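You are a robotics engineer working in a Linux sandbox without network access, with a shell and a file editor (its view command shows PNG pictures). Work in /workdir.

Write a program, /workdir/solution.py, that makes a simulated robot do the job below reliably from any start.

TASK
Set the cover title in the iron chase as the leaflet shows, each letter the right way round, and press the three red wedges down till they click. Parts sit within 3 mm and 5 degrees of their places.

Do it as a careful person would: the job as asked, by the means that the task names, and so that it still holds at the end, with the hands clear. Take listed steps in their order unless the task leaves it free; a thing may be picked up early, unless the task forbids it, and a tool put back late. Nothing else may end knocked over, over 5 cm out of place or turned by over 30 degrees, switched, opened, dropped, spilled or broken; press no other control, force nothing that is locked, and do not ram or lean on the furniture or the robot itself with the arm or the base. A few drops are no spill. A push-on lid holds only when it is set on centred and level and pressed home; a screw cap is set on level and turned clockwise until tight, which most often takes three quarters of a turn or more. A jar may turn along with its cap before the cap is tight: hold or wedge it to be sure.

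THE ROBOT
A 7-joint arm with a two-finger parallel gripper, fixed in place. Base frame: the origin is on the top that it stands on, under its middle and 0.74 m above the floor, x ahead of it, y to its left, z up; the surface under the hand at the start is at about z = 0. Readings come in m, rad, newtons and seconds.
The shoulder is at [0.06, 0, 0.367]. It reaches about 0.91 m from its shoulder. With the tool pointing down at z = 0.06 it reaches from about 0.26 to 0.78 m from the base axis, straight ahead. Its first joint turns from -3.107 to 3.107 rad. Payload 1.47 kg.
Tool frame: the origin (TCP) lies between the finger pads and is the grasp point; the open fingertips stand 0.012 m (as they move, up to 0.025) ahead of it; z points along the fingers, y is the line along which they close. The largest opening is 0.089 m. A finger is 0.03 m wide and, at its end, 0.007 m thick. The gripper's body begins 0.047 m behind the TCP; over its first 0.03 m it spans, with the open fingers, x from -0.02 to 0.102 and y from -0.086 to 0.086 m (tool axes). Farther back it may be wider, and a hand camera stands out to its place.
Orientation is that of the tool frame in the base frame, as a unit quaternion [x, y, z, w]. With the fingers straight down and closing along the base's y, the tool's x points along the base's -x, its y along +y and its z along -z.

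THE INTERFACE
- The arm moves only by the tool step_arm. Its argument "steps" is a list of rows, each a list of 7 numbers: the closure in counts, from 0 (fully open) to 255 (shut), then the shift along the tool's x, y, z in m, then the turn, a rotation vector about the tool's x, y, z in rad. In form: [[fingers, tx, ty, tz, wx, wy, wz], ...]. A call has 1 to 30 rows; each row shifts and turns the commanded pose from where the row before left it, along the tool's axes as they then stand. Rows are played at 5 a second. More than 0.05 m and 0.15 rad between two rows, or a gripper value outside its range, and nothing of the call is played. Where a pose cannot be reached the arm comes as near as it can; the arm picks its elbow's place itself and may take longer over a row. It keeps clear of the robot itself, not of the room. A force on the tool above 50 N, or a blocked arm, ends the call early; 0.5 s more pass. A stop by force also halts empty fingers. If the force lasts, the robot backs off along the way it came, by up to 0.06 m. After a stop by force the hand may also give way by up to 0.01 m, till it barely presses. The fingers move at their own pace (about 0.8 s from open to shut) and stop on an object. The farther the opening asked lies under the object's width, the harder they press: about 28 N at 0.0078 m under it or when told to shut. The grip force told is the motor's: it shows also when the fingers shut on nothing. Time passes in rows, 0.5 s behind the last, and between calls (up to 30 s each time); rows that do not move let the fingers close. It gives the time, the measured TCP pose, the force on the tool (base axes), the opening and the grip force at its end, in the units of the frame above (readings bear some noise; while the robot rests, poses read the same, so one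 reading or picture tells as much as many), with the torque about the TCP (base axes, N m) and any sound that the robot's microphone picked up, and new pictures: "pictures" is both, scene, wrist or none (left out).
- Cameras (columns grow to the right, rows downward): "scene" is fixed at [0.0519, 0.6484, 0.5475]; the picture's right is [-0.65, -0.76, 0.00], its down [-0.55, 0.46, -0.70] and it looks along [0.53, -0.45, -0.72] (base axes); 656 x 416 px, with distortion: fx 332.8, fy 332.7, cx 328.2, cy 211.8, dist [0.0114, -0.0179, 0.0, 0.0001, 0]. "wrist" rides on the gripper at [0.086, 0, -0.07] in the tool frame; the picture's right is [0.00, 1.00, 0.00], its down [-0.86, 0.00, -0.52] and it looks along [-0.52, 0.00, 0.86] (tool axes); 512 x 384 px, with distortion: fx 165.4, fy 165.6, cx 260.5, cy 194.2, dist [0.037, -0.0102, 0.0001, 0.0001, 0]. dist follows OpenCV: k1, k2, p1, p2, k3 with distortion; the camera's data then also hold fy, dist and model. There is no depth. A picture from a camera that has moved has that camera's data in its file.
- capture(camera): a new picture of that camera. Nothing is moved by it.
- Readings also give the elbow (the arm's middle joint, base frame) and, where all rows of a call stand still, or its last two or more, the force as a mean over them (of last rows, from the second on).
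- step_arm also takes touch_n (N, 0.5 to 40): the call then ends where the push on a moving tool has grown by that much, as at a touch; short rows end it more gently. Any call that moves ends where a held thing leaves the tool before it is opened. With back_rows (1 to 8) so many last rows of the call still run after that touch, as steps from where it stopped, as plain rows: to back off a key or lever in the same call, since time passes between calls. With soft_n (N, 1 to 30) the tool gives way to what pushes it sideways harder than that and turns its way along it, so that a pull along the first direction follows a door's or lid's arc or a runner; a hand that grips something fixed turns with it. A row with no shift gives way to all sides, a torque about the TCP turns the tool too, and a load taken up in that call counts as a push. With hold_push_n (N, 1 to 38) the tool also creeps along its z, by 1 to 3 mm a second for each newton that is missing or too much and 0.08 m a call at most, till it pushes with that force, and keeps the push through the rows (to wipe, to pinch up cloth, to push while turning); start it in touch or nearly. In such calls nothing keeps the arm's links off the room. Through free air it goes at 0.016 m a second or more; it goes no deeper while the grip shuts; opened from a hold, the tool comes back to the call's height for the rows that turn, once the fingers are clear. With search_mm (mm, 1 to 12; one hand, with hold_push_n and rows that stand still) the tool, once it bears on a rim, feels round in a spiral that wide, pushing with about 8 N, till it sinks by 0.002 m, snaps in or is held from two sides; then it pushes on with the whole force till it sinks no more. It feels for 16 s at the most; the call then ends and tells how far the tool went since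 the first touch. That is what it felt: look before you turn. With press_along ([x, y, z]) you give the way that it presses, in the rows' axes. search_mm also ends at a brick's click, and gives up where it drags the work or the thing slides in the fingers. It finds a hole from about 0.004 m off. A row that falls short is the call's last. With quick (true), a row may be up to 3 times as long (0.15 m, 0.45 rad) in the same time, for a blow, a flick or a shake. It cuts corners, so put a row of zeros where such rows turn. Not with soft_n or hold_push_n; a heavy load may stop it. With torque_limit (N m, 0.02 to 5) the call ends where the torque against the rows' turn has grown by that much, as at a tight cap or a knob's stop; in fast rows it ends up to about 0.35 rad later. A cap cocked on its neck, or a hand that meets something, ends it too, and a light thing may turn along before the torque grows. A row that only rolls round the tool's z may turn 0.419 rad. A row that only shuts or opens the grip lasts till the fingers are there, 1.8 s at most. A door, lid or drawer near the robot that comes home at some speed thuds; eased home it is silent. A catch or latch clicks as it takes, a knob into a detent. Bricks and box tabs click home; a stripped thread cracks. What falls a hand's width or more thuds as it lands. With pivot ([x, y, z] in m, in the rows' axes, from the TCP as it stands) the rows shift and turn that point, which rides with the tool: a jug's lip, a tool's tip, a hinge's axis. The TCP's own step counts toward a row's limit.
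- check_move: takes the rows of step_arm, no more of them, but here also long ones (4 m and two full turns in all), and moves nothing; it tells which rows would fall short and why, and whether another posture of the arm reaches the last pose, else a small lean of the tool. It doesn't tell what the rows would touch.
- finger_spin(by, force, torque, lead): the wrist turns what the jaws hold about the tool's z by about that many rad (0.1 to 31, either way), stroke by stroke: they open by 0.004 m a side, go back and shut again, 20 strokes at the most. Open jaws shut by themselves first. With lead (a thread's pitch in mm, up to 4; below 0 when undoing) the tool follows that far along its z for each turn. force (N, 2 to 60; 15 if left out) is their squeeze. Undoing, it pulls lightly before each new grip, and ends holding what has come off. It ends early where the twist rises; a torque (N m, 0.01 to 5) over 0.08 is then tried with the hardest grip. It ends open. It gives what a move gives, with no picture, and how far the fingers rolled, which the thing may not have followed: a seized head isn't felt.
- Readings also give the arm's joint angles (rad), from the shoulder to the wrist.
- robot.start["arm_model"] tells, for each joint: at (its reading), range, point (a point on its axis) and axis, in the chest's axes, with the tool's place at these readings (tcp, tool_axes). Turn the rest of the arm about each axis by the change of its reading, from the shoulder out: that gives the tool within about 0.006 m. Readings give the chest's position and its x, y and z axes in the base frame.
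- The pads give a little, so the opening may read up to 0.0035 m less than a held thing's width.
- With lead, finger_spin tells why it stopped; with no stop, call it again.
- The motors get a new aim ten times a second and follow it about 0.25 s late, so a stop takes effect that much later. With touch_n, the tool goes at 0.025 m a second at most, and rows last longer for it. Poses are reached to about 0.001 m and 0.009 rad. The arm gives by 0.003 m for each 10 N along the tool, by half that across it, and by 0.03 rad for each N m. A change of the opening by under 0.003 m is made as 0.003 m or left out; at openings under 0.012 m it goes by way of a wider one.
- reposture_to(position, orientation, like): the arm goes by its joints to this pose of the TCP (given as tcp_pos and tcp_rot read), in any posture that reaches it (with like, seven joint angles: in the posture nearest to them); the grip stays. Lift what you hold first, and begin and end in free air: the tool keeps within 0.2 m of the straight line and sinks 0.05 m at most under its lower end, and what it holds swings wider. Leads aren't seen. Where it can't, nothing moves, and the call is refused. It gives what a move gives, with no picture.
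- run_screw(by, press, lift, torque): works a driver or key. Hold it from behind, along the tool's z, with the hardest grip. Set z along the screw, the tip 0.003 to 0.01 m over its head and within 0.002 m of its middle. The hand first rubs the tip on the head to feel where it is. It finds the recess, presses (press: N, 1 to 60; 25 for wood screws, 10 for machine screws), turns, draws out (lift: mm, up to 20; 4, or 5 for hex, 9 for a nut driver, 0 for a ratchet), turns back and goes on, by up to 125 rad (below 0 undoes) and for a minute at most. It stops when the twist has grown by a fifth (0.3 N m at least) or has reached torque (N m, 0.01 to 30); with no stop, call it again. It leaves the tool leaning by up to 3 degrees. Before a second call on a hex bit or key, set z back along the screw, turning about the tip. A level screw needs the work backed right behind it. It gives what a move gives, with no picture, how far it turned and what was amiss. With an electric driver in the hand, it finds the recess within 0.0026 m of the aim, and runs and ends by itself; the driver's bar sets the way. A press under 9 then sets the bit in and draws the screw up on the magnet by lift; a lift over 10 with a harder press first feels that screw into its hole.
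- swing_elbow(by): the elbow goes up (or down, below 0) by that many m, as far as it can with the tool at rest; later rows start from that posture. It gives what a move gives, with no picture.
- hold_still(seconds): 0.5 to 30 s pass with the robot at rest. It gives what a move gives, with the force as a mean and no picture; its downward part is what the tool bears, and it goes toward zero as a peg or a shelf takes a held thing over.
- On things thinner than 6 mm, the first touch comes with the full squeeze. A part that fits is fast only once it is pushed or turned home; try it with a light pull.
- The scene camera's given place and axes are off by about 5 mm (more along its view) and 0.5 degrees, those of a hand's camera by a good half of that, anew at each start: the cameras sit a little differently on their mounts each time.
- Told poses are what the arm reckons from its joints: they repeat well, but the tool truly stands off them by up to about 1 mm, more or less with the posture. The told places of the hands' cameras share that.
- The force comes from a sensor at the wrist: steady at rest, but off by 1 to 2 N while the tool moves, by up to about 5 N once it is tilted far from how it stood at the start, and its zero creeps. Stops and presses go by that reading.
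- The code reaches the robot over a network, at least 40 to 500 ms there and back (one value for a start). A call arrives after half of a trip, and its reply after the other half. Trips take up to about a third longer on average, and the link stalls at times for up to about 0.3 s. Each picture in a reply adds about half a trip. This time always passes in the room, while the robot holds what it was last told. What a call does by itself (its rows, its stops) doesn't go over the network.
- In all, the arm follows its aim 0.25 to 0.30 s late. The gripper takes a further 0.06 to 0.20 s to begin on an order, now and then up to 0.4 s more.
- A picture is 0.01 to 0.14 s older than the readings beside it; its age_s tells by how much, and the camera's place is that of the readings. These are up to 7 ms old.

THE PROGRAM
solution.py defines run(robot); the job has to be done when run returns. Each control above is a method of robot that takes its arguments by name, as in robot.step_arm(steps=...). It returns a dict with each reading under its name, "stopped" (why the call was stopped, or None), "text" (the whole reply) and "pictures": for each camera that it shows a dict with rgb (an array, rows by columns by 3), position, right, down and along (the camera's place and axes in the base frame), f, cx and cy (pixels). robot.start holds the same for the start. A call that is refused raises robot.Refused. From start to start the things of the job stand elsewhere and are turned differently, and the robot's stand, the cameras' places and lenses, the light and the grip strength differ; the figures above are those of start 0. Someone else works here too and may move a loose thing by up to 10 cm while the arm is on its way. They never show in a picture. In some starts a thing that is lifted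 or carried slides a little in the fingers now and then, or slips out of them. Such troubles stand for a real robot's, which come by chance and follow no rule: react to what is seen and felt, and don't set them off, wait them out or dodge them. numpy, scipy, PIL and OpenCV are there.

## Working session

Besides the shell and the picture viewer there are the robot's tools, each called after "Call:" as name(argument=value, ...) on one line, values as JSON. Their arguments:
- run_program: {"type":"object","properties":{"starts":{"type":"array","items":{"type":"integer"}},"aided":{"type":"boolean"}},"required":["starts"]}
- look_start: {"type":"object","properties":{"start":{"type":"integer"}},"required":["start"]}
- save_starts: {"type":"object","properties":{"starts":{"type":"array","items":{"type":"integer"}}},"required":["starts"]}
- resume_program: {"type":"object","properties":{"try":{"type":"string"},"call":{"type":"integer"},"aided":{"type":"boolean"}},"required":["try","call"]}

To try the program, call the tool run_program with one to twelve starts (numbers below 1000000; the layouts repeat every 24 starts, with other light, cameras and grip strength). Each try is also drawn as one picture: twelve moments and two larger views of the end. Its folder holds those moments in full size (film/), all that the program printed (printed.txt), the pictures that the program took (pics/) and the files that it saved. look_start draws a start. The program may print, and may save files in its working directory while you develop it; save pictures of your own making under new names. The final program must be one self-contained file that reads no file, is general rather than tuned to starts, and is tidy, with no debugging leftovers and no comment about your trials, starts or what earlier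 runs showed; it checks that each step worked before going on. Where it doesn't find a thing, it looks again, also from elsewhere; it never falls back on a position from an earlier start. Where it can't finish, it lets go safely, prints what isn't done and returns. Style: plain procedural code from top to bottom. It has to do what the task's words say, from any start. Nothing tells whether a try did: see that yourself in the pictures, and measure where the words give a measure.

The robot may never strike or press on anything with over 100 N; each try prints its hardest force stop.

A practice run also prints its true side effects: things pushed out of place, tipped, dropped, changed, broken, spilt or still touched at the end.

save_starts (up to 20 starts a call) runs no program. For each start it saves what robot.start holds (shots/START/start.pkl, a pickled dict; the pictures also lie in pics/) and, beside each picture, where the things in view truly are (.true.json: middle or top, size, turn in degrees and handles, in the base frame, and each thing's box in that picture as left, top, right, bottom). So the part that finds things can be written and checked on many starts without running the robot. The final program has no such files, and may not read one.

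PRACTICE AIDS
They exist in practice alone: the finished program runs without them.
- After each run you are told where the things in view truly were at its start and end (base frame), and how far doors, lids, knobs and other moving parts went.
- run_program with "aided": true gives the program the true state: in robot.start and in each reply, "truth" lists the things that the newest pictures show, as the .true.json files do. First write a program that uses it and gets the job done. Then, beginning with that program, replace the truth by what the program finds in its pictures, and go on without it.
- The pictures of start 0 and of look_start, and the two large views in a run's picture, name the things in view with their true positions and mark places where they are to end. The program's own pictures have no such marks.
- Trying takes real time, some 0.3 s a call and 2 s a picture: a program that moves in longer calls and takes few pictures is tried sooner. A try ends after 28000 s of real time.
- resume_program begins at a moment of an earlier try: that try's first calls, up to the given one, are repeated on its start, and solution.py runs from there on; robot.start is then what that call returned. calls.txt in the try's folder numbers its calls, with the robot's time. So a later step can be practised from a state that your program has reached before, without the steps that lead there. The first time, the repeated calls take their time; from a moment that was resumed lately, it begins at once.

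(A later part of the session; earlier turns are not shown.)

```bash
cd /workdir && cat src/50_hand.py src/40_look.py
```

```text
# ---------------------------------------------------------------- handling the parts

def name_of(kind):
    return "a flower block" if kind == "*" else f"the letter {kind}" if kind in LETTERS else f"the {kind}"


def refresh(job, views, thing):
    """Measure a part anew in the pictures; it has to show in the last of them."""
    found = seek_again(job, views, thing, 0.03 if thing.kind in BARS else 0.008)
    if found and thing.kind in LETTERS and found.frame[2, 2] > 0.85:
        readings = [(legibility(views, kind, found.frame @ flat(0, 0, 0, yaw))[0], kind, yaw)
                    for kind in LETTERS for yaw in (0, np.pi)]
        read, kind, yaw = max(readings)
        if read > found.read + 0.02:
            found = appraise(job, views, kind, found.frame @ flat(0, 0, 0, yaw), others_than(job, thing))
    if not found or not appraise(job, views[-1:], found.kind, found.frame, others_than(job, thing)).real:
        job.doubt = thing.frame[:3, 3]
        forget(job, thing)
        raise Trouble(f"{name_of(thing.kind)} is not where it was")
    kind, thing.kind, thing.frame, thing.read = thing.kind, found.kind, found.frame, found.read
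    if kind != found.kind:
        raise Trouble(f"{name_of(kind)} was misread")


def inspect(job, thing):
    """Look at a part and its neighbours from above; at a tilted one also from the side."""
    top = np.r_[thing.frame[:2, 3], carry(thing.frame, hull_of(thing.kind))[:, 2].max()]
    height = top[2] + (0.15 if thing.kind in BARS else 0.12)
    aslant = [] if lies_flat(job, thing.kind, thing.frame) else [(top, height, -0.01)]
    views = look(job, aslant + [(top, height, 0.085)])
    if not views:
        raise Trouble(f"{name_of(thing.kind)} can't be looked at")
    if distance(thing.frame, job.chase) < 0.14:
        follow_chase(job, views)
    refresh(job, views, thing)
    review(job, views, top, (0.3, 0.3), left_out=thing)
    return views


def check_hold(job):
    """Raise if the part is no longer between the fingers."""
    width = np.abs(job.hold[:3, 1]) @ size_of(job.held.kind)
    if not width - 0.0045 < job.reply["opening"] < width + 0.0022:
        raise Trouble(f"{name_of(job.held.kind)} is not in the grip as it should be")


def pick(job, thing, views, choose):
    """Take the part with the grip that choose() gives, after a last look from over it."""
    grip = choose()
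    job.misses += 1
    for _ in range(3):
        if grip is None:
            break
        travel(job, grip.hover, grip.opening, picture=True)
        views = views[:2] + [view_of(job, job.reply)]
        refresh(job, views, thing)
        again = way_in(job, thing, grip.hold)
        if again and distance(again.hover, grip.hover) < 0.008:
            vars(grip).update(vars(again))
            take(job, thing, grip)
            job.misses = 0
            return grip
        grip = choose()
    raise Trouble(f"there is no way to grip {name_of(thing.kind)}")


def take(job, thing, grip):
    job.doubt = thing.frame[:3, 3]
    legs = [leg(piece.goal, grip.opening, 0.005, rest=0) for piece in grip.back[1::-1]] + [leg(grip.tool, step=0.003)]
    if move(job, legs, touch=5):
        move(job, grip.back)
        raise Trouble(f"the fingers met something beside {name_of(thing.kind)}")
    set_fingers(job, 0.0)
    job.held, job.hold = thing, squared(inverse(thing.frame) @ job.tool)
    try:
        check_hold(job)
    except Trouble:
        job.held = None
        set_fingers(job, max(grip.opening, job.reply["opening"] + 0.008))
        move(job, grip.back)
        raise
    move(job, grip.back)
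    check_hold(job)


def held_prior(tool, expected):
    """A part may slide and swivel between the pads, but hardly across them."""
    axes = block_diag(tool[:3, :3], tool[:3, :3])
    firmness = axes @ np.diag([1e6, 1e7, 1e6, 4e3, 2e3, 4e3]) @ axes.T
    return lambda frame: (np.r_[(expected - frame)[:3, 3], turn_vector(expected[:3, :3] @ frame[:3, :3].T)], firmness)


def measure_hold(job, view):
    """See how the part sits in the fingers; if it is not where it was gripped, it has slid."""
    if job.held.kind in WEDGES:  # one view tells too little of so plain a shape, and its taper forgives much
        return
    tool, form = job.tool, form_of(job.held.kind, 0.002)

    def fitted(guess):
        frame = fit([view], form, guess, held_prior(tool, guess), spreads=(1.5, 1.0, 0.7, 0.5))
        return support([view], form, frame)[0], frame

    match, frame = fitted(job.held.frame)
    if match < 0.7:
        pad = pose(tip_length(job.reply["opening"]) * UP - 0.006 * UP)
        guesses = [tool @ pad @ pose((x, 0, z), turn((0, swivel, 0))) @ inverse(pad) @ inverse(job.hold)
                   for x, z, swivel in product(np.arange(-0.009, 0.0091, 0.003), np.arange(-0.003, 0.0091, 0.003),
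                                               np.arange(-0.3, 0.31, 0.1))]
        others = [fitted(guess) for _, guess in search([view], form, np.array(guesses), 0, MM)[:4]]
        frame = max((match + 0.06, frame), *others, key=lambda result: result[0])[1]
    job.held.frame, job.hold = frame, inverse(frame) @ tool


def lower(job, goal):
    """Bring the held part down till it bears, and tell how far above the goal that is."""
    over = shifted(goal, min(0.026, job.aim[2, 3] - goal[2, 3]) * UP)
    move(job, [leg(over, step=0.005), leg(shifted(goal, 0.003 * UP), step=0.003, rest=0),
               leg(shifted(goal, -0.003 * UP), step=0.0008, rest=0)], touch=3.5)
    check_hold(job)
    return job.tool[2, 3] - goal[2, 3]


def let_go(job, opening):
    thing, job.held = job.held, None
    thing.examined = False
    thing.frame = settled(job, thing.kind, thing.frame)
    set_fingers(job, opening)


def put_down(job, place):
    """Put the held part on the mat, at the place that was planned for it."""
    frame = place.tool @ inverse(place.hold)
    travel(job, place.hover, picture=True)
    check_hold(job)
    measure_hold(job, view_of(job, job.reply))
    put = Record(kind=job.held.kind, frame=frame)
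    place = way_in(supposing(job, job.held, put), put, job.hold) or place
    job.doubt = frame[:3, 3]
    if lower(job, place.tool) > 0.008:
        raise Trouble(f"{name_of(put.kind)} met something on the way down")
    move(job, [leg(shifted(job.aim, 0.0012 * UP), step=0.0006, rest=2)])  # let go under load, a part may spring over
    job.held.read = 0.0
    let_go(job, place.opening)
    move(job, place.back)


def stage(job, thing, views, slot):
    """Move a part to a free spot, turning it nearer to upright on the way."""
    put_down(job, pick(job, thing, views, lambda: staging_grip(job, thing, slot)).put)


def set_in(job, thing, views, slot):
    """Carry a part to its slot and set it down there."""
    same = pose(axes=pick(job, thing, views, lambda: setting_grip(job, thing, slot)).same)
    thing.frame, job.hold = thing.frame @ same, inverse(same) @ job.hold
    for _ in range(3):
        travel(job, hover_over(job.chase @ slot.entry @ job.hold, load_of(job)), picture=True)
        check_hold(job)
        view = view_of(job, job.reply)
        measure_hold(job, view)
        follow_chase(job, [view])
        goal = job.chase @ slot.entry @ job.hold
        if distance(goal, job.aim) > 0.008:
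            continue
        job.doubt, slot.begun = goal[:3, 3], True
        for one, following in zip(job.slots, job.slots[1:]):
            one.hemmed = following.begun and one.kind not in WEDGES
        if lower(job, goal) < (0.008 if slot.kind in WEDGES else 0.0035):
            if slot.snug:
                ahead = job.chase[:3, :3] @ LEFTWARDS
                move(job, [leg(shifted(job.aim, 0.0025 * ahead), step=0.001, rest=0),
                           leg(shifted(job.aim, 0.006 * ahead), step=0.0006)], touch=2.2)
                move(job, [leg(shifted(job.aim, -0.001 * ahead), step=0.0005)])
            let_go(job, max(size_of(thing.kind)[slot.across] + 0.003, 0.0125))
            rise(job)
            return
        rise(job)
    raise Trouble(f"{name_of(thing.kind)} does not go into its place")


def push(job, thing, way, angle, opening, start, end):
    """Push a part along with the edges of the fingers till it is stopped, which also turns it square by that angle."""
    travel(job, hover_over(start), opening)
    job.doubt = start[:3, 3]
    if move(job, [leg(shifted(start, 0.018 * UP), step=0.005), leg(start, step=0.003)], touch=4):
        raise Trouble(f"the fingers met something behind {name_of(thing.kind)}")
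    ahead = job.chase[:3, :3] @ way
    near = shifted(end, -min(0.0045, distance(start, end)) * ahead)
    move(job, [leg(near, step=0.002, rest=0), leg(end, step=0.0006)], touch=2.5)
    face, square = job.tool[:3, 3] @ ahead + FINGER_WIDTH / 2, turned_about(thing.frame, thing.frame[:3, 3], angle)
    thing.frame = shifted(square, max(0, face - (carry(square, hull_of(thing.kind)) @ ahead).min()) * ahead)
    clear = shifted(job.aim, -min(0.004, distance(start, job.aim)) * ahead)
    move(job, [leg(clear, step=0.001, rest=2), leg(hover_over(clear), step=0.008)])


def slide(job, thing, way, angle=0.0):
    """Turn a part and shift it, with the shut fingers on top of it."""
    job.doubt, start = thing.frame[:3, 3], sliding_pose(job, thing, way, angle)
    if start is None:
        raise Trouble(f"there is no room to slide {name_of(thing.kind)}")
    travel(job, shifted(start, 0.04 * UP), 0.0)
    met = move(job, [leg(shifted(start, 0.01 * UP), step=0.005), leg(shifted(start, -0.004 * UP), step=0.001)], touch=3)
    if not met or job.tool[2, 3] > start[2, 3] + 0.006:
        raise Trouble(f"the fingers did not land on {name_of(thing.kind)}")
    hold, turned = inverse(job.tool) @ thing.frame, turned_about(job.aim, thing.frame[:3, 3], angle)
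    move(job, [leg(job.aim, rest=4), leg(turned, rest=0), leg(shifted(turned, way), step=0.003)], touch=15, bear=4)
    thing.frame, thing.examined = settled(job, thing.kind, job.tool @ hold), False
    move(job, [leg(shifted(job.aim, 0.004 * UP), step=0.001), leg(shifted(job.aim, 0.04 * UP), step=0.008)])


def bring_home(job, thing, slot, way):
    """Push a part that way into its slot; slide it there if it is out of line or there is no room behind it."""
    shift, spin = miss_of(job, thing, slot)
    poses = lines_up(job, thing, slot) and push_poses(job, thing, slot, way)
    if poses:
        push(job, thing, way, -spin[2], *poses)
    else:
        slide(job, thing, job.chase[:3, :3] @ (shift * (-1, -1, 0)), np.clip(-spin[2], -1, 1))


def look_at_slot(job, slot):
    """See that the part stands in its slot, and where its neighbours are."""
    job.doubt = (job.chase @ slot.place)[:3, 3]
    views = look(job, [(job.doubt, 0.15, 0.075)])
    if not views or not any(good for one, good in read_form(job, views) if one is slot):
        raise Trouble(f"{name_of(slot.kind)} does not show in its place")


def check_form(job):
    """See that all the parts set so far still stand in their slots."""
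    for slot, good in read_form(job, look_at_form(job)):
        if not good:
            job.doubt = (job.chase @ slot.place)[:3, 3]
            raise Trouble(f"{name_of(slot.kind)} does not show in its place")


def set_down_here(job):
    """Lower whatever the hand holds till it bears, and let go of it."""
    job.doubt = job.held.frame[:3, 3]
    forget(job, job.held)
    tips = carry(job.aim, hand_points(round(job.reply["opening"], 3))[0])
    move(job, [leg(shifted(job.aim, -tips[:, 2].min() * UP), step=0.002)], touch=3)
    job.held = None
    set_fingers(job, job.reply["opening"] + 0.01)
    rise(job)


def press(job, thing, slot):
    """Press a wedge down with the shut fingers till it clicks."""
    top = carry(thing.frame, size_of(thing.kind) / 2 * UP)
    headings = yaw_of((job.chase @ slot.place)[:3, 0]) + np.array([0, np.pi, np.pi / 2, -np.pi / 2])
    tools = [pose(top + tip_length(0) * UP, tool_axes(heading)) for heading in headings]
    tools = [tool for tool in tools if clearance(job, tool, 0) > 2 * MM]
    tool = next((tool for tool in tools if posture(job.model, tool) is not None), None)
    if tool is None:
        raise Trouble(f"{name_of(thing.kind)} can't be reached")
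    travel(job, hover_over(tool), 0.0)
    job.doubt, clicks = top, job.clicks
    move(job, [leg(shifted(tool, 0.008 * UP), step=0.005), leg(shifted(tool, -0.002 * UP), step=0.001)], touch=3)
    slot.presses += 1
    for _ in range(20):
        if job.clicks == clicks and job.reply["contact_force"][2] < 41:
            move(job, [leg(shifted(job.aim, -0.0012 * UP), step=0.0006)])
    slot.clicked = job.clicks > clicks
    move(job, [leg(hover_over(tool), step=0.005)])


# ---------------------------------------------------------------- keeping track of the bench

def photograph(job, target, height, ahead, heading=None, firm=0.02):
    travel(job, viewpoint(job, target, height, ahead, heading, firm), WIDE, picture=True)
    return job.reply


def photographs(job, stations):
    """Pictures from those of the stations that the hand can get to."""
    replies = []
    for station in stations:
        try:
            replies.append(photograph(job, *station))
        except Trouble:
            rise(job)
    return replies


def look(job, stations):
    return [view_of(job, reply) for reply in photographs(job, stations)]


def others_than(job, thing):
    return [other for other in job.things if other is not thing]


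def forget(job, thing):
    job.things = others_than(job, thing)


def in_chase(job, thing):
    return thing is not job.held and within(job.chase, CHASE, thing.frame[:3, 3])


def move_chase(job, frame):
    """Note where the chase is; what lies in it goes along."""
    for thing in job.things:
        if in_chase(job, thing):
            thing.frame = frame @ inverse(job.chase) @ thing.frame
    job.chase = frame


def chase_match(job, views, frame):
    """Fit the chase from that pose; give the pose and how well the pictures bear it out."""
    boxes = [(frame @ inverse(job.chase) @ thing.frame if in_chase(job, thing) else thing.frame, size_of(thing.kind))
             for thing in job.things if thing is job.held or distance(thing.frame, frame) < 0.2] + fixtures(job)
    form = form_of("chase", 0.003)
    frame = fit(views, form, frame, level_prior(CHASE_LEVEL), boxes + chase_walls(Record(chase=frame))[:4])
    return frame, support(views, form, frame, boxes + chase_walls(Record(chase=frame))[:4])[0]


def follow_chase(job, views):
    """Bring the chase's place up to date, even if it has been shifted."""
    frame, match = chase_match(job, views, job.chase)
    for reach, step, swerve, count in ((0.02, 0.002, 0.15, 11), (0.12, 0.003, 0.8, 41)):
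        if match < CHASE_MATCH:
            frames = np.array([job.chase @ flat(0, 0, 0, yaw) for yaw in np.linspace(-swerve, swerve, count)])
            guess = search(views[:2], form_of("chase", 0.012), frames, reach, step)[0][1]
            frame, match = max((frame, match), chase_match(job, views, guess), key=lambda result: result[1])
    if match < CHASE_MATCH:
        raise Trouble("the chase is not to be seen")
    move_chase(job, frame)


def shows(job, view, thing):
    """Whether the picture has the part from near by and from well above."""
    eye, middle = eye_of(view)[:3, 3], thing.frame[:3, 3]
    points = carry(thing.frame, lattice(-size_of(thing.kind) / 2, size_of(thing.kind) / 2, 0.015))
    share = (sample(view.free, pixels(view, points)) * ~hidden(points, eye, fixtures(job))).mean()
    near = np.linalg.norm(eye - middle) < min(0.26, (eye - middle)[2] / 0.6)
    return near and share > (0.7 if thing.kind in BARS else 0.95)


def seek_again(job, views, thing, reach):
    """The part as the pictures show it near its last pose, or None."""
    spot, level = thing.frame[:3, 3], turn(tilt_of(thing.kind, thing.frame)) @ thing.frame[:3, :3]
    others = others_than(job, thing)
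    found = [appraise(job, views, thing.kind, thing.frame, others)]
    if not (found[0].real and found[0].match > 0.55 and (found[0].read > 0.75 or thing.examined)):
        found[0].merit *= 1.15
        found += candidates(job, views, [(thing.kind, level)], spot, np.arange(-0.2, 0.21, 0.05), reach, others)
    return max((one for one in found if one.real), key=lambda one: one.merit, default=None)


def review(job, views, middle, size, thorough=False, left_out=None):
    """Check the loose parts against new pictures, and look in that patch for those that are missing."""
    for thing in [thing for thing in others_than(job, left_out) if not is_placed(job, thing)]:
        near = views_on(job, [view for view in views if shows(job, view, thing)], thing.frame[:3, 3], 4)
        if near:
            again = appraise(job, near, thing.kind, thing.frame, others_than(job, thing))
            if not (again.real and again.match > 0.55):
                again = seek_again(job, near, thing, 0.008) or again
            if again.match < 0.38 or again.off_colour > 0.15 or thing.read > LEGIBLE and again.odds < 0.6:
                forget(job, thing)
            elif again.real and lies_flat(job, thing.kind, thing.frame):
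                thing.frame = again.frame
    if unaccounted(job, STOCK):
        scan(job, views, middle, size, thorough)


def outline_in_chase(job, thing):
    return carry(inverse(job.chase) @ thing.frame, hull_of(thing.kind))


def kept_inside(job, thing):
    """The pose of a part that stands in the chase, moved out of any wall that its measured pose reaches into."""
    corners = outline_in_chase(job, thing)
    excess = np.maximum(corners.max(0) - BED / 2, 0) + np.minimum(corners.min(0) + BED / 2, 0)
    return shifted(thing.frame, -job.chase[:3, :2] @ excess[:2])


def read_form(job, views):
    """Measure the chase and the parts that have been set in it; tell for each slot in view whether its part showed."""
    follow_chase(job, views)
    shown = []
    for slot in job.slots:
        thing = part_in(job, slot)
        if thing is None and not (slot.begun and unaccounted(job, [slot.kind])):
            continue
        expected = thing or Record(kind=slot.kind, frame=job.chase @ slot.place, examined=False)
        near = views_on(job, [view for view in views if shows(job, view, expected)], expected.frame[:3, 3], 3)
        if near:
            found = seek_again(job, near, expected, 0.004 if slot.kind not in LETTERS else 0.014)
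            good = found is not None and (found.read > 0.5 or slot.kind not in LETTERS)
            if good and thing is None:
                job.things.append(found)
            if good:
                (thing or found).frame = kept_inside(job, found)
            shown.append((slot, good))
    return shown


def is_unread(job, thing):
    return thing.kind in LETTERS and thing.read < 0.5 and not is_placed(job, thing)


def unread_letters(job):
    """The letters of which a block has not been read yet."""
    read = [thing.kind for thing in job.things if not is_unread(job, thing)]
    return [kind for kind in LETTERS if read.count(kind) < STOCK.count(kind)]


def identify(job, thing):
    """See from all sides how a wedge lies, or a block that could not be read; look at such a block's face, too."""
    spot, yaws = thing.frame[:3, 3], np.arange(0, 2 * np.pi, np.pi / 12)
    views = look(job, [(spot, 0.14, -0.02, bearing(spot) + swerve, 0.2) for swerve in (-2.3, -0.8, 0.8, 2.3)])
    forget(job, thing)
    kinds = unaccounted(job, WEDGES) if thing.kind in WEDGES else unread_letters(job)
    options = upright(kinds if thing.kind in WEDGES else LETTERS) + lying(kinds)
    poses = fallen_poses if in_chase(job, thing) or thing.frame[2, 3] > 0.025 else resting_poses
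    found = recognise(job, views, options, spot, yaws, 0.012, poses)
    if found and found.kind in LETTERS and abs(found.frame[2, 2]) < 0.5:
        views = look(job, [(spot, 0.13, -0.06, yaw_of(found.frame[:3, 2]), 0.3)]) + views
        found = recognise(job, views, options, spot, yaws, 0.012, poses) or found
    if found and (found.kind in WEDGES or found.read > 0.5 or found.frame[2, 2] < 0.5):
        found.examined = True
        job.things.append(found)


def identify_all(job):
    """Examine what is in doubt; then once more any block that was guessed to be a letter that lies elsewhere."""
    for thing in list(job.things):
        if thing.kind not in BARS and thing.read < LEGIBLE and not thing.examined and not is_placed(job, thing):
            identify(job, thing)
    for thing in list(job.things):
        if is_unread(job, thing) and thing.kind not in unread_letters(job):
            identify(job, thing)


def sweep(job):
    """Pictures of the whole mat, from close enough to read the letters."""
    spots = [carry(job.mat, (along, across * (-1) ** i, 0.025))
             for i, along in enumerate((-0.42, -0.25, -0.08, 0.08, 0.25, 0.42)) for across in (0.09, -0.09)]
    spots = min(spots, spots[::-1], key=lambda order: np.linalg.norm(order[0] - job.aim[:3, 3]))
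    return photographs(job, [(spot, 0.22, 0.05, bearing(spot)) for spot in spots])


def calibrate(job, replies):
    """Find how the camera sits on the hand: seen from all sides, the chase has to show in one place."""
    spot = job.chase[:3, 3]
    replies = replies + photographs(job, [(spot, 0.17, 0.05, bearing(spot) + swerve, 0.2) for swerve in (-2.1, 0, 2.1)])
    views = [view_of(job, reply) for reply in replies
             if np.linalg.norm(reply["pictures"]["wrist"]["position"][:2] - spot[:2]) < 0.22]
    job.chase = fit(views, form_of("chase", 0.004), job.chase, level_prior(CHASE_LEVEL), fixtures(job),
                    spreads=(4, 3, 2, 2, 1.2, 1.2, 0.7, 0.7, 0.5, 0.5), mount=job.mount)
    return replies, all(chase_match(job, [view], job.chase)[1] > CHASE_MATCH for view in views[-3:])


def survey(job):
    """Find the mat, the leaflet, the chase and the parts."""
    scene = view_of(job, job.robot.start, "scene")
    job.mat = find_mat([scene])
    find_leaflet(job, [scene])
    for _ in range(3):
        job.chase, job.mount = None, np.eye(4)
        replies = sweep(job)
        views = [view_of(job, reply) for reply in replies]
        refit_mat(job, views)
        job.tint = tint_of(job, views)
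        job.chase = find_chase(job, views)
        views.clear()
        replies, sure = calibrate(job, replies)
        if sure:
            views = [view_of(job, reply) for reply in replies]
            refit_mat(job, views)
            find_leaflet(job, views)
            scan(job, views, job.mat[:3, 3], MAT[:2] + 0.24)
            identify_all(job)
            return
    raise Trouble("the chase was not found")


def look_round(job, spot):
    """Look at the surroundings of a spot from three sides."""
    spot = np.r_[spot[:2], 0.02]
    aslant = [(spot, 0.17, 0.02, bearing(spot) + swerve, 0.1) for swerve in (1.2, -1.2)]
    views = look(job, [(spot, 0.19, 0.07)] + aslant)
    shown = read_form(job, views) if views and distance(pose(spot), job.chase) < 0.15 else []
    review(job, views, spot, (0.4, 0.4), thorough=True)
    scan_chase(job, views, spot, 0.075)
    identify_all(job)
    unseen = [slot for slot, good in shown if not good and stray_part(job) is None]
    for slot in unseen:
        forget(job, part_in(job, slot))
    for slot in unseen:
        scan_chase(job, views, (job.chase @ slot.place)[:3, 3], 0.025)


def look_at_form(job):
    """Pictures of the chase's four quarters."""
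    return look(job, [(carry(job.chase, (x, y, 0.01)), 0.17, 0.07) for x, y in product((-0.04, 0.04), (0.025, -0.025))])


def survey_again(job):
    views = [view_of(job, reply) for reply in sweep(job)]
    try:
        follow_chase(job, views_on(job, views, job.chase[:3, 3], 4))
    except Trouble:
        move_chase(job, find_chase(job, views))
    views += look_at_form(job)
    read_form(job, views[-4:])
    review(job, views, job.mat[:3, 3], MAT[:2] + 0.4, thorough=True)
    scan_chase(job, views, job.chase[:3, 3], 0.125)
    identify_all(job)
```

```bash
cd /workdir && cat src/45_grips.py
```

```text
# ---------------------------------------------------------------- the places in the chase

def slot_for(kind, place, aside, across, depth, offset=0.0, pushes=(LEFTWARDS, UPWARDS), yaw=0.0, snug=False):
    """Where a part belongs, how far aside it is set down, how it is held for that and which ways it is pushed."""
    place = flat(*place, CHASE[2] / 2 - BED[2] + size_of(kind)[2] / 2, yaw)
    return Record(kind=kind, place=place, entry=shifted(place, MM * np.r_[aside, 0]), across=across, depth=depth * MM,
                  offset=offset * MM, pushes=pushes, snug=snug, tries=0, begun=False, hemmed=False, presses=0,
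                  clicked=False)


def lay_out():
    """The slots in the leaflet's order. Parts go in with room for the fingers and are then pushed home."""
    left, top = -BED[0] / 2, BED[1] / 2
    slots, y = [], top
    for bar, line in zip(("long bar", "thin strip"), LINES):
        length, width, _ = size_of(bar)
        slots.append(slot_for(bar, (left + length / 2, y - width / 2), (3, -18), 1, 11, snug=True))
        x, y = left, y - width - BLOCK_LENGTH * MM
        for letter in line:
            width, length, _ = size_of(letter)
            slots.append(slot_for(letter, (x + width / 2, y + length / 2), (4, -10.5), 1, 11.5,
                                  (FINGER_WIDTH - width) / 2 / MM + 1.5, snug=True))
            x += width
    length, width, _ = size_of("long bar")
    slots.append(slot_for("long bar", (left + length / 2, y - width / 2), (30, -6), 1, 11.5, 51.5))
    x, y = left + length, y - width
    length, width, _ = size_of("side bar")
    slots.append(slot_for("side bar", (x + width / 2, top - length / 2), (5, -16.5), 1, 6.5, -50, (UPWARDS, LEFTWARDS),
                          np.pi / 2))
    for first, second in (RIBS[:2], RIBS[2:4]):
        slots.append(slot_for("short wedge", ((first[0] + second[0]) / 2, (y - top) / 2), (0, -0.5), 0, 7.5, -8.5, ()))
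    slots.append(slot_for("long wedge", ((x + width - left) / 2, (RIBS[4][1] + RIBS[5][1]) / 2), (0.5, 0), 0, 7.5, -8.5,
                          (), np.pi / 2))
    return slots


def miss_of(job, thing, slot):
    """How far a part is off the slot, in the chase's axes: its shift and its turn."""
    frame = inverse(job.chase) @ thing.frame
    turns = [turn_vector(frame[:3, :3] @ same @ slot.place[:3, :3].T) for same in likenesses(thing.kind)]
    return frame[:3, 3] - slot.place[:3, 3], min(turns, key=np.linalg.norm)


def lines_up(job, thing, slot):
    """Whether a part stands in the slot or where it can be pushed into it from."""
    aside = np.abs(slot.entry[:3, 3] - slot.place[:3, 3])
    reach = np.maximum(aside + 0.006, 0.018) if slot.pushes else aside + 0.004
    (x, y, z), spin = miss_of(job, thing, slot)
    return -0.004 < x < reach[0] and -reach[1] < y < 0.004 and abs(z) < 0.004 and np.linalg.norm(spin) < 0.35


def part_in(job, slot):
    """The slot's part, or None. Once later parts hem it in, it counts even if it has been knocked out of line."""
    for thing in job.things:
        if thing.kind == slot.kind and thing is not job.held:
            shift, spin = miss_of(job, thing, slot)
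            near = (np.abs(shift) < (0.035, 0.018, 0.004)).all() and np.linalg.norm(spin[:2]) < 0.3
            if lines_up(job, thing, slot) or near and slot.hemmed:
                return thing
    return None


def is_placed(job, thing):
    return in_chase(job, thing) and any(thing is part_in(job, slot) for slot in job.slots if slot.kind == thing.kind)


def stray_part(job):
    """The topmost of the parts that are in the way, standing on end or lying on the chase in no slot; or None."""
    strays = [thing for thing in job.things
              if thing.frame[2, 3] > 0.045 or in_chase(job, thing) and not is_placed(job, thing)]
    return max(strays, key=lambda thing: thing.frame[2, 3], default=None)


def is_backed(job, thing, way):
    """Whether another part stands behind it, which a push that way has to go through."""
    across, own = np.cross(UP, way), outline_in_chase(job, thing)
    for other in others_than(job, thing):
        corners = outline_in_chase(job, other)
        spans = own @ across, corners @ across
        shared = min(map(max, spans)) - max(map(min, spans))
        if in_chase(job, other) and shared > 0.005 and -0.012 < (own @ way).min() - (corners @ way).max() < 0.02:
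            return True
    return False


def way_to_go(job, thing, slot, way):
    """How far the hindmost corner of a part is from home."""
    return (carry(slot.place, hull_of(thing.kind)) @ way).min() - (outline_in_chase(job, thing) @ way).min()


def push_due(job, thing, slot):
    """The way in which a part in its slot still has to be pushed, or None."""
    for way in slot.pushes:
        slack = 0.003 if way is UPWARDS and thing.kind in LETTERS else 0.0022
        if way_to_go(job, thing, slot, way) > slack and not is_backed(job, thing, way):
            return way
    return None


# ---------------------------------------------------------------- choosing grips

def hover_over(tool, load=((0, 0, 0),)):
    """Where the hand travels above that pose: the higher, the farther its load reaches out and could droop."""
    lever = np.linalg.norm(load @ tool[:2, :3].T, axis=1).max()
    return shifted(tool, max(0.03, CARRY_HEIGHT + DROOP * lever - tool[2, 3]) * UP)


def way_in(job, thing, hold):
    """How the open hand gets to that grip on the part, and back with it; None if it can't."""
    size = size_of(thing.kind)
    tool, width = thing.frame @ hold, np.abs(hold[:3, 1]) @ size
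    if clearance(job, tool, width, obstacles(job, thing)) < 1.5 * MM or posture(job.model, tool) is None:
        return None
    boxes, load = obstacles(job), carry(inverse(hold), lattice(-size / 2, size / 2, 0.01))
    height = max(hover_over(tool, load)[2, 3], carry(thing.frame, hull_of(thing.kind))[:, 2].max() + 0.052)
    outward = turn((0, 0, bearing(tool[:3, 3])))[:, 0]
    for spare, out, draw in product((0.014, 0.008), (UP - tool[:3, 1] * tool[2, 1], -tool[:3, 2]), (0, 0.04, 0.08)):
        path = [shifted(tool, back * out) for back in (0, 0.01, 0.02, 0.03)]
        path.append(shifted(path[-1], draw * outward))
        path.append(shifted(path[-1], max(0, height - path[-1][2, 3]) * UP))
        if all(clearance(job, frame, width + spare, boxes) > 2 * MM for frame in path) \
                and clearance(job, path[-1], width, (), load) > 0.005 and posture(job.model, path[-1]) is not None:
            back = [leg(path[3], step=0.006, rest=0), leg(path[4], step=0.01, rest=0), leg(path[5], step=0.015)]
            return Record(hold=hold, width=width, opening=width + spare, tool=tool, hover=path[-1], back=back)
    return None


def setting_grip(job, thing, slot):
    """A grip with which the part can go straight into the slot, or None."""
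    size, options = size_of(thing.kind), []
    for less, same, sign in product((0, 0.003), likenesses(thing.kind), (1, -1)):
        if (thing.frame[:3, :3] @ same)[2, 2] < 0.85 or less > slot.depth / 3:
            continue
        closing = sign * np.eye(3)[slot.across]
        height = size[2] / 2 - slot.depth + less + tip_length(size[slot.across])
        seat = pose(slot.offset * np.eye(3)[1 - slot.across] + height * UP, np.c_[np.cross(UP, closing), closing, -UP])
        goal = job.chase @ slot.entry @ seat
        hover = hover_over(goal, carry(inverse(seat), hull_of(thing.kind)))
        ends = [posture(job.model, frame) for frame in (thing.frame @ pose(axes=same) @ seat, goal, hover)]
        if all(angles is not None for angles in ends) and clearance(job, goal, size[slot.across]) > 2 * MM:
            options.append((less, max(abs(angles[6]) for angles in ends), same, seat))
    for _, _, same, seat in sorted(options, key=lambda option: option[:2]):
        grip = way_in(job, thing, pose(axes=same) @ seat)
        if grip:
            grip.same = same
            return grip
    return None


def turns_left(kind, up):
    """How often a part that has this direction up must be turned over in the hand to be upright."""
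    if max((same @ up)[2] for same in likenesses(kind)) > 0.9:
        return 0
    across = np.abs(np.cross(up, UP))
    return 1 if across.max() > 0.5 and across @ size_of(kind) < 0.06 else 2


def turns_to_go(thing):
    return turns_left(thing.kind, up_of(thing.kind, thing.frame[:3, :3]))


def pad_points(kind, across):
    """Points on the faces of a part that the pads press on, and the area that each stands for."""
    low, high = -size_of(kind) / 2, size_of(kind) / 2
    if across != 2 and kind in LETTERS:
        high[2] -= RELIEF
    if across != 2 and kind in WEDGES:
        low[2] = high[2] - WEDGE_SHOULDER
    ticks = [[0.0] if axis == across else np.arange(low[axis] + MM, high[axis], 2 * MM) for axis in range(3)]
    return np.array(list(product(*ticks))), (2 * MM) ** 2


def squared(hold):
    """A grip as it is once the pads have centred the part and squared it up."""
    closing = np.round(hold[:3, 1])
    hold = pose(axes=turn(swing(hold[:3, 1], closing))) @ hold
    return shifted(hold, -closing * (closing @ hold[:3, 3]))


def holds_with(thing, across, tool, laid):
    """The grips with those tool axes that stay off the ground, now and once the part is turned by laid; their costs.

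    The fingertips have to reach well past the part's edge, or they would ride up over it as they close."""
    axes, width = thing.frame[:3, :3], size_of(thing.kind)[across]
    corners = hull_of(thing.kind) @ axes.T
    along = np.cross(tool[:, 1], UP) / np.linalg.norm(np.cross(tool[:, 1], UP))
    rising = np.cross(along, tool[:, 1])
    tips = corners_of((FINGER_WIDTH, width + 2 * FINGER_THICKNESS + 0.01, 1e-6)) @ tool.T
    body = (hand_points(0.03)[1] - tip_length(width) * UP) @ tool.T
    spare = height_of(thing.kind, laid @ axes) + min((tips @ laid[2]).min(), (body @ laid[2]).min() - 0.004)
    pads, cell = pad_points(thing.kind, across)
    for gap, slide in product((0.003, 0.006, 0.0095), np.linspace(-1, 1, 17) * ((corners @ along).max() + 0.008)):
        lift = max(corners[:, 2].min() + gap, corners[:, 2].max() - 0.024) - tips[:, 2].min()
        tip = slide * along + lift / rising[2] * rising
        if rising @ laid[2] > 0.7:
            tip += max(0, gap - spare - tip @ laid[2]) / (rising @ laid[2]) * rising
        low = spare + tip @ laid[2]
        x, _, z = ((pads @ axes.T - tip) @ tool).T
        depths = -z[(np.abs(x) < FINGER_WIDTH / 2) & (z < 0) & (z > -0.03)]
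        area = cell * len(depths)
        if low > 0.002 and area > 25 * MM ** 2 and depths.max() > 0.003:
            hold = pose(axes=axes.T) @ pose(tip - tip_length(width) * tool[:, 2], tool)
            yield hold, 1e-4 / area + 8 * abs(slide) + 0.001 / min(gap, low)


def turning_grips(thing, most_left):
    """Grips on a part, each with the way up in which it can put the part down again; the best first."""
    kind, axes, grips = thing.kind, thing.frame[:3, :3], []
    now = up_of(kind, axes)
    for across, sign, lean, up in product(range(3), (1, -1), np.radians(np.arange(-60, 61, 15)), ups_of(kind)):
        if size_of(kind)[across] > 0.06 or max(abs(now[across]), abs(up[across])) > 0.1 \
                or now @ up < -0.5 or turns_left(kind, up) > min(turns_left(kind, now), most_left):
            continue
        closing = sign * axes[:, across]
        fingers = turn(lean * closing) @ turn(swing(closing * (1, 1, 0), closing)) @ -UP
        laid = turn(swing(axes @ up, UP))
        righting = swing(laid @ fingers, -UP)
        slant = np.linalg.norm(righting)
        drop = max(0, slant - 1.07)  # what the hand can't lean, the part tips by itself once it is let go
        if drop <= (0 if kind in BARS else 0.28):
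            laid = turn(righting * drop / max(slant, 1)) @ laid
            effort = 0.3 * (abs(lean) + slant) + 6 * drop
            tool = np.c_[np.cross(closing, fingers), closing, fingers]
            grips += [Record(left=turns_left(kind, up), cost=cost + effort, hold=hold, axes=laid @ axes,
                             family=(across, sign, lean, *up)) for hold, cost in holds_with(thing, across, tool, laid)]
    return sorted(grips, key=lambda grip: (grip.left, grip.cost))


def free_spots(job, thing):
    """Roomy spots on the mat: first where the arm is at its ease, then farther out, where the hand can lean."""
    points = carry(job.mat, list(product(np.arange(-0.42, 0.43, 0.015), np.arange(-0.135, 0.125, 0.015), [0.015])))
    boxes = [box_of(other) for other in others_than(job, thing)] + [(job.chase, CHASE)]
    room = np.min([gap_to_box(points, frame, size) for frame, size in boxes], axis=0)
    room = np.minimum(room, 0.025 - gap_to_box(points, job.mat, MAT + UP))
    worth = np.minimum(room, 0.045 + size_of(thing.kind).max() / 2) \
        - 0.1 * np.abs(carry(inverse(job.mat), points)[:, 1] + 0.02) \
        - 0.05 * np.linalg.norm(points - thing.frame[:3, 3], axis=1)
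    spots, radii = [], np.linalg.norm(points[:, :2] - SHOULDER, axis=1)
    for count, wanted, weight in ((5, 0.47, 0.2), (10, 0.62, 0.5)):
        for point in points[np.argsort(weight * np.abs(radii - wanted) - worth)]:
            if len(spots) < count and all(np.linalg.norm(point - spot) > 0.045 for spot in spots):
                spots.append(point)
    return spots


def supposing(job, thing, put):
    """The job as it would stand with the part put there."""
    return Record(**{**vars(job), "things": others_than(job, thing) + [put], "held": None})


def can_go_on(job, thing, slot):
    """Whether the part, lying so, can be got into the slot by moves that each bring it nearer to upright."""
    left = turns_to_go(thing)
    return (staging_grip(job, thing, slot, left - 1) if left else setting_grip(job, thing, slot)) is not None


def putting_place(job, thing, hold, axes, suits=lambda then, put: True):
    """A suitable place on the mat where the part, held so, can be put down with those axes or turned from them."""
    size = size_of(thing.kind)
    heading = heading_and_lean(pose(axes=axes) @ hold)[0] - bearing(thing.frame[:3, 3])
    swerves = sorted(np.arange(12) * np.pi / 6, key=lambda swerve: abs(wrap(swerve)) + abs(wrap(heading + swerve)))
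    for spot, swerve in product(free_spots(job, thing), swerves):
        turned = turn((0, 0, swerve + bearing(spot) - bearing(thing.frame[:3, 3]))) @ axes
        put = Record(kind=thing.kind, frame=pose((*spot[:2], MAT[2] + height_of(thing.kind, turned)), turned))
        then = supposing(job, thing, put)
        outline = carry(put.frame, lattice(-size / 2, size / 2, 0.008))
        if within(job.mat, MAT - 0.02, outline).all() and not within(job.chase, CHASE, outline).any() \
                and room_round(outline, np.zeros(len(outline)), obstacles(then, put)[1:]) > 0.0135:
            grip = way_in(then, put, hold)
            if grip and suits(then, put):
                return grip
    return None


def staging_grip(job, thing, slot, most_left=2):
    """A grip with which the part can be put down at a handier place, upright if it can be, or None."""
    tried, dead_ends = set(), [thing.frame]

    def suits(then, put):
        if any(np.abs(put.frame - frame).max() < 0.03 for frame in dead_ends):
            return False
        dead_ends.append(put.frame)
        return slot is None or can_go_on(then, put, slot)

    for option in turning_grips(thing, most_left):
        grip = option.family not in tried and way_in(job, thing, option.hold)
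        if grip:
            tried.add(option.family)
            grip.put = putting_place(job, thing, squared(option.hold), option.axes, suits)
            if grip.put:
                return grip
    return None


def sliding_pose(job, thing, way, angle=0.0):
    """The tool's pose from which the shut fingers, on top of a part, can turn it and shift it that way; or None."""
    size, middle, boxes = size_of(thing.kind), thing.frame[:3, 3], obstacles(job, thing)
    top = middle + height_of(thing.kind, settled(job, thing.kind, thing.frame)[:3, :3]) * UP
    long_axis = thing.frame[:3, size.argmax()] * size.max()
    for lean, along, swerve in product((0, 0.3, -0.3, 0.55), (0, 0.3, -0.3), np.array([0, 4, 2, 6, 1, 3, 5, 7]) / 4):
        axes = tool_axes(yaw_of(long_axis) + swerve * np.pi, lean * turn((0, 0, bearing(middle)))[:, 1])
        tips = hand_points(0.0)[0] @ axes.T
        start = pose(top + along * long_axis - tips[tips[:, 2] < tips[:, 2].min() + 0.5 * MM].mean(0), axes)
        if all(clearance(job, shifted(tool, 0.002 * UP), 0.0, boxes) > MM and posture(job.model, tool) is not None
               for tool in (start, shifted(turned_about(start, middle, angle), way), shifted(start, 0.04 * UP))):
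            return start
    return None


def way_into_the_open(job, thing):
    """The shift that brings a part to where it can be gripped."""
    size, middle = size_of(thing.kind), thing.frame[:3, 3]
    outline, boxes = carry(thing.frame, lattice(-size / 2, size / 2, 0.006)), obstacles(job, thing)
    on_table = middle[2] < height_of(thing.kind, settled(job, thing.kind, thing.frame)[:3, :3]) + 0.002
    barriers = (boxes if on_table else boxes[1:]) + fixtures(job)

    def room(points):
        return room_round(points + 0.002 * UP, np.zeros(len(points)), [box for box in barriers if box[1][2] > 0.005])

    def worth(way):
        edge = gap_to_box((outline + way) * (1, 1, 0), job.mat, MAT + UP)
        return min(room(outline + way), max(edge.min(), -edge.max())) - 0.1 * np.linalg.norm(way) \
            - 0.05 * abs(radius(middle + way) - 0.47)

    least = min(room(outline), 0.003) - MM
    ways = [turn((0, 0, angle))[:, 0] * length for angle in np.arange(16) * np.pi / 8 for length in (0.02, 0.04, 0.06)]
    ways = [way for way in ways if all(room(outline + way * t) > least for t in np.linspace(0, 1, 7))]
    for way in sorted(ways, key=worth, reverse=True)[:16]:
        put = Record(kind=thing.kind, frame=settled(job, thing.kind, shifted(thing.frame, way)))
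        if sliding_pose(job, thing, way) is not None and staging_grip(supposing(job, thing, put), put, None):
            return way
    raise Trouble(f"{name_of(thing.kind)} can't be slid into the open")


def push_poses(job, thing, slot, way):
    """The opening, and the tool's poses from and to which the fingers' edges push the part home; or None."""
    ahead = job.chase[:3, :3] @ way
    corners, across = carry(thing.frame, hull_of(thing.kind)), np.cross(UP, ahead)
    home = (carry(job.chase @ slot.place, hull_of(thing.kind)) @ ahead).min() + 0.002
    opening, options = 0.05 if np.ptp(corners @ across) > 0.08 else 0.0, []
    for height, gap, aside, sign in product((0.004, 0.014), (0.003, 0.0015), MM * np.r_[0, 2, -2, 5, -5], (1, -1)):
        axes = tool_axes(yaw_of(sign * ahead))
        middle = thing.frame[:3, 3] + aside * across
        middle[2] = floor_height(job) + height + tip_length(opening)
        start, end = (pose(middle + (face - FINGER_WIDTH / 2 - middle @ ahead) * ahead, axes)
                      for face in ((corners @ ahead).min() - gap, home))
        end = shifted(end, 0.0005 * job.chase[:3, :3] @ (way - LEFTWARDS - UPWARDS))
        if abs(wrap(bearing(middle) - yaw_of(axes[:, 0]))) < WRIST_TURN:
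            room = min(gap, 0.002, *(clearance(job, tool, opening, obstacles(job, thing))
                                     for tool in (start, shifted(start, 0.001 * ahead))))
            cost = -room - 0.1 * gap + 0.03 * height + 0.1 * abs(aside) \
                + 1e-4 * abs(wrap(yaw_of(axes[:, 0]) - yaw_of(job.aim[:3, 0])))
            options.append((cost, room, start, end))
    for _, room, start, end in sorted(options, key=lambda option: option[0]):
        if room > 0.5 * MM and clearance(job, end, opening) > 0 and posture(job.model, start) is not None:
            return opening, start, end
    return None
```

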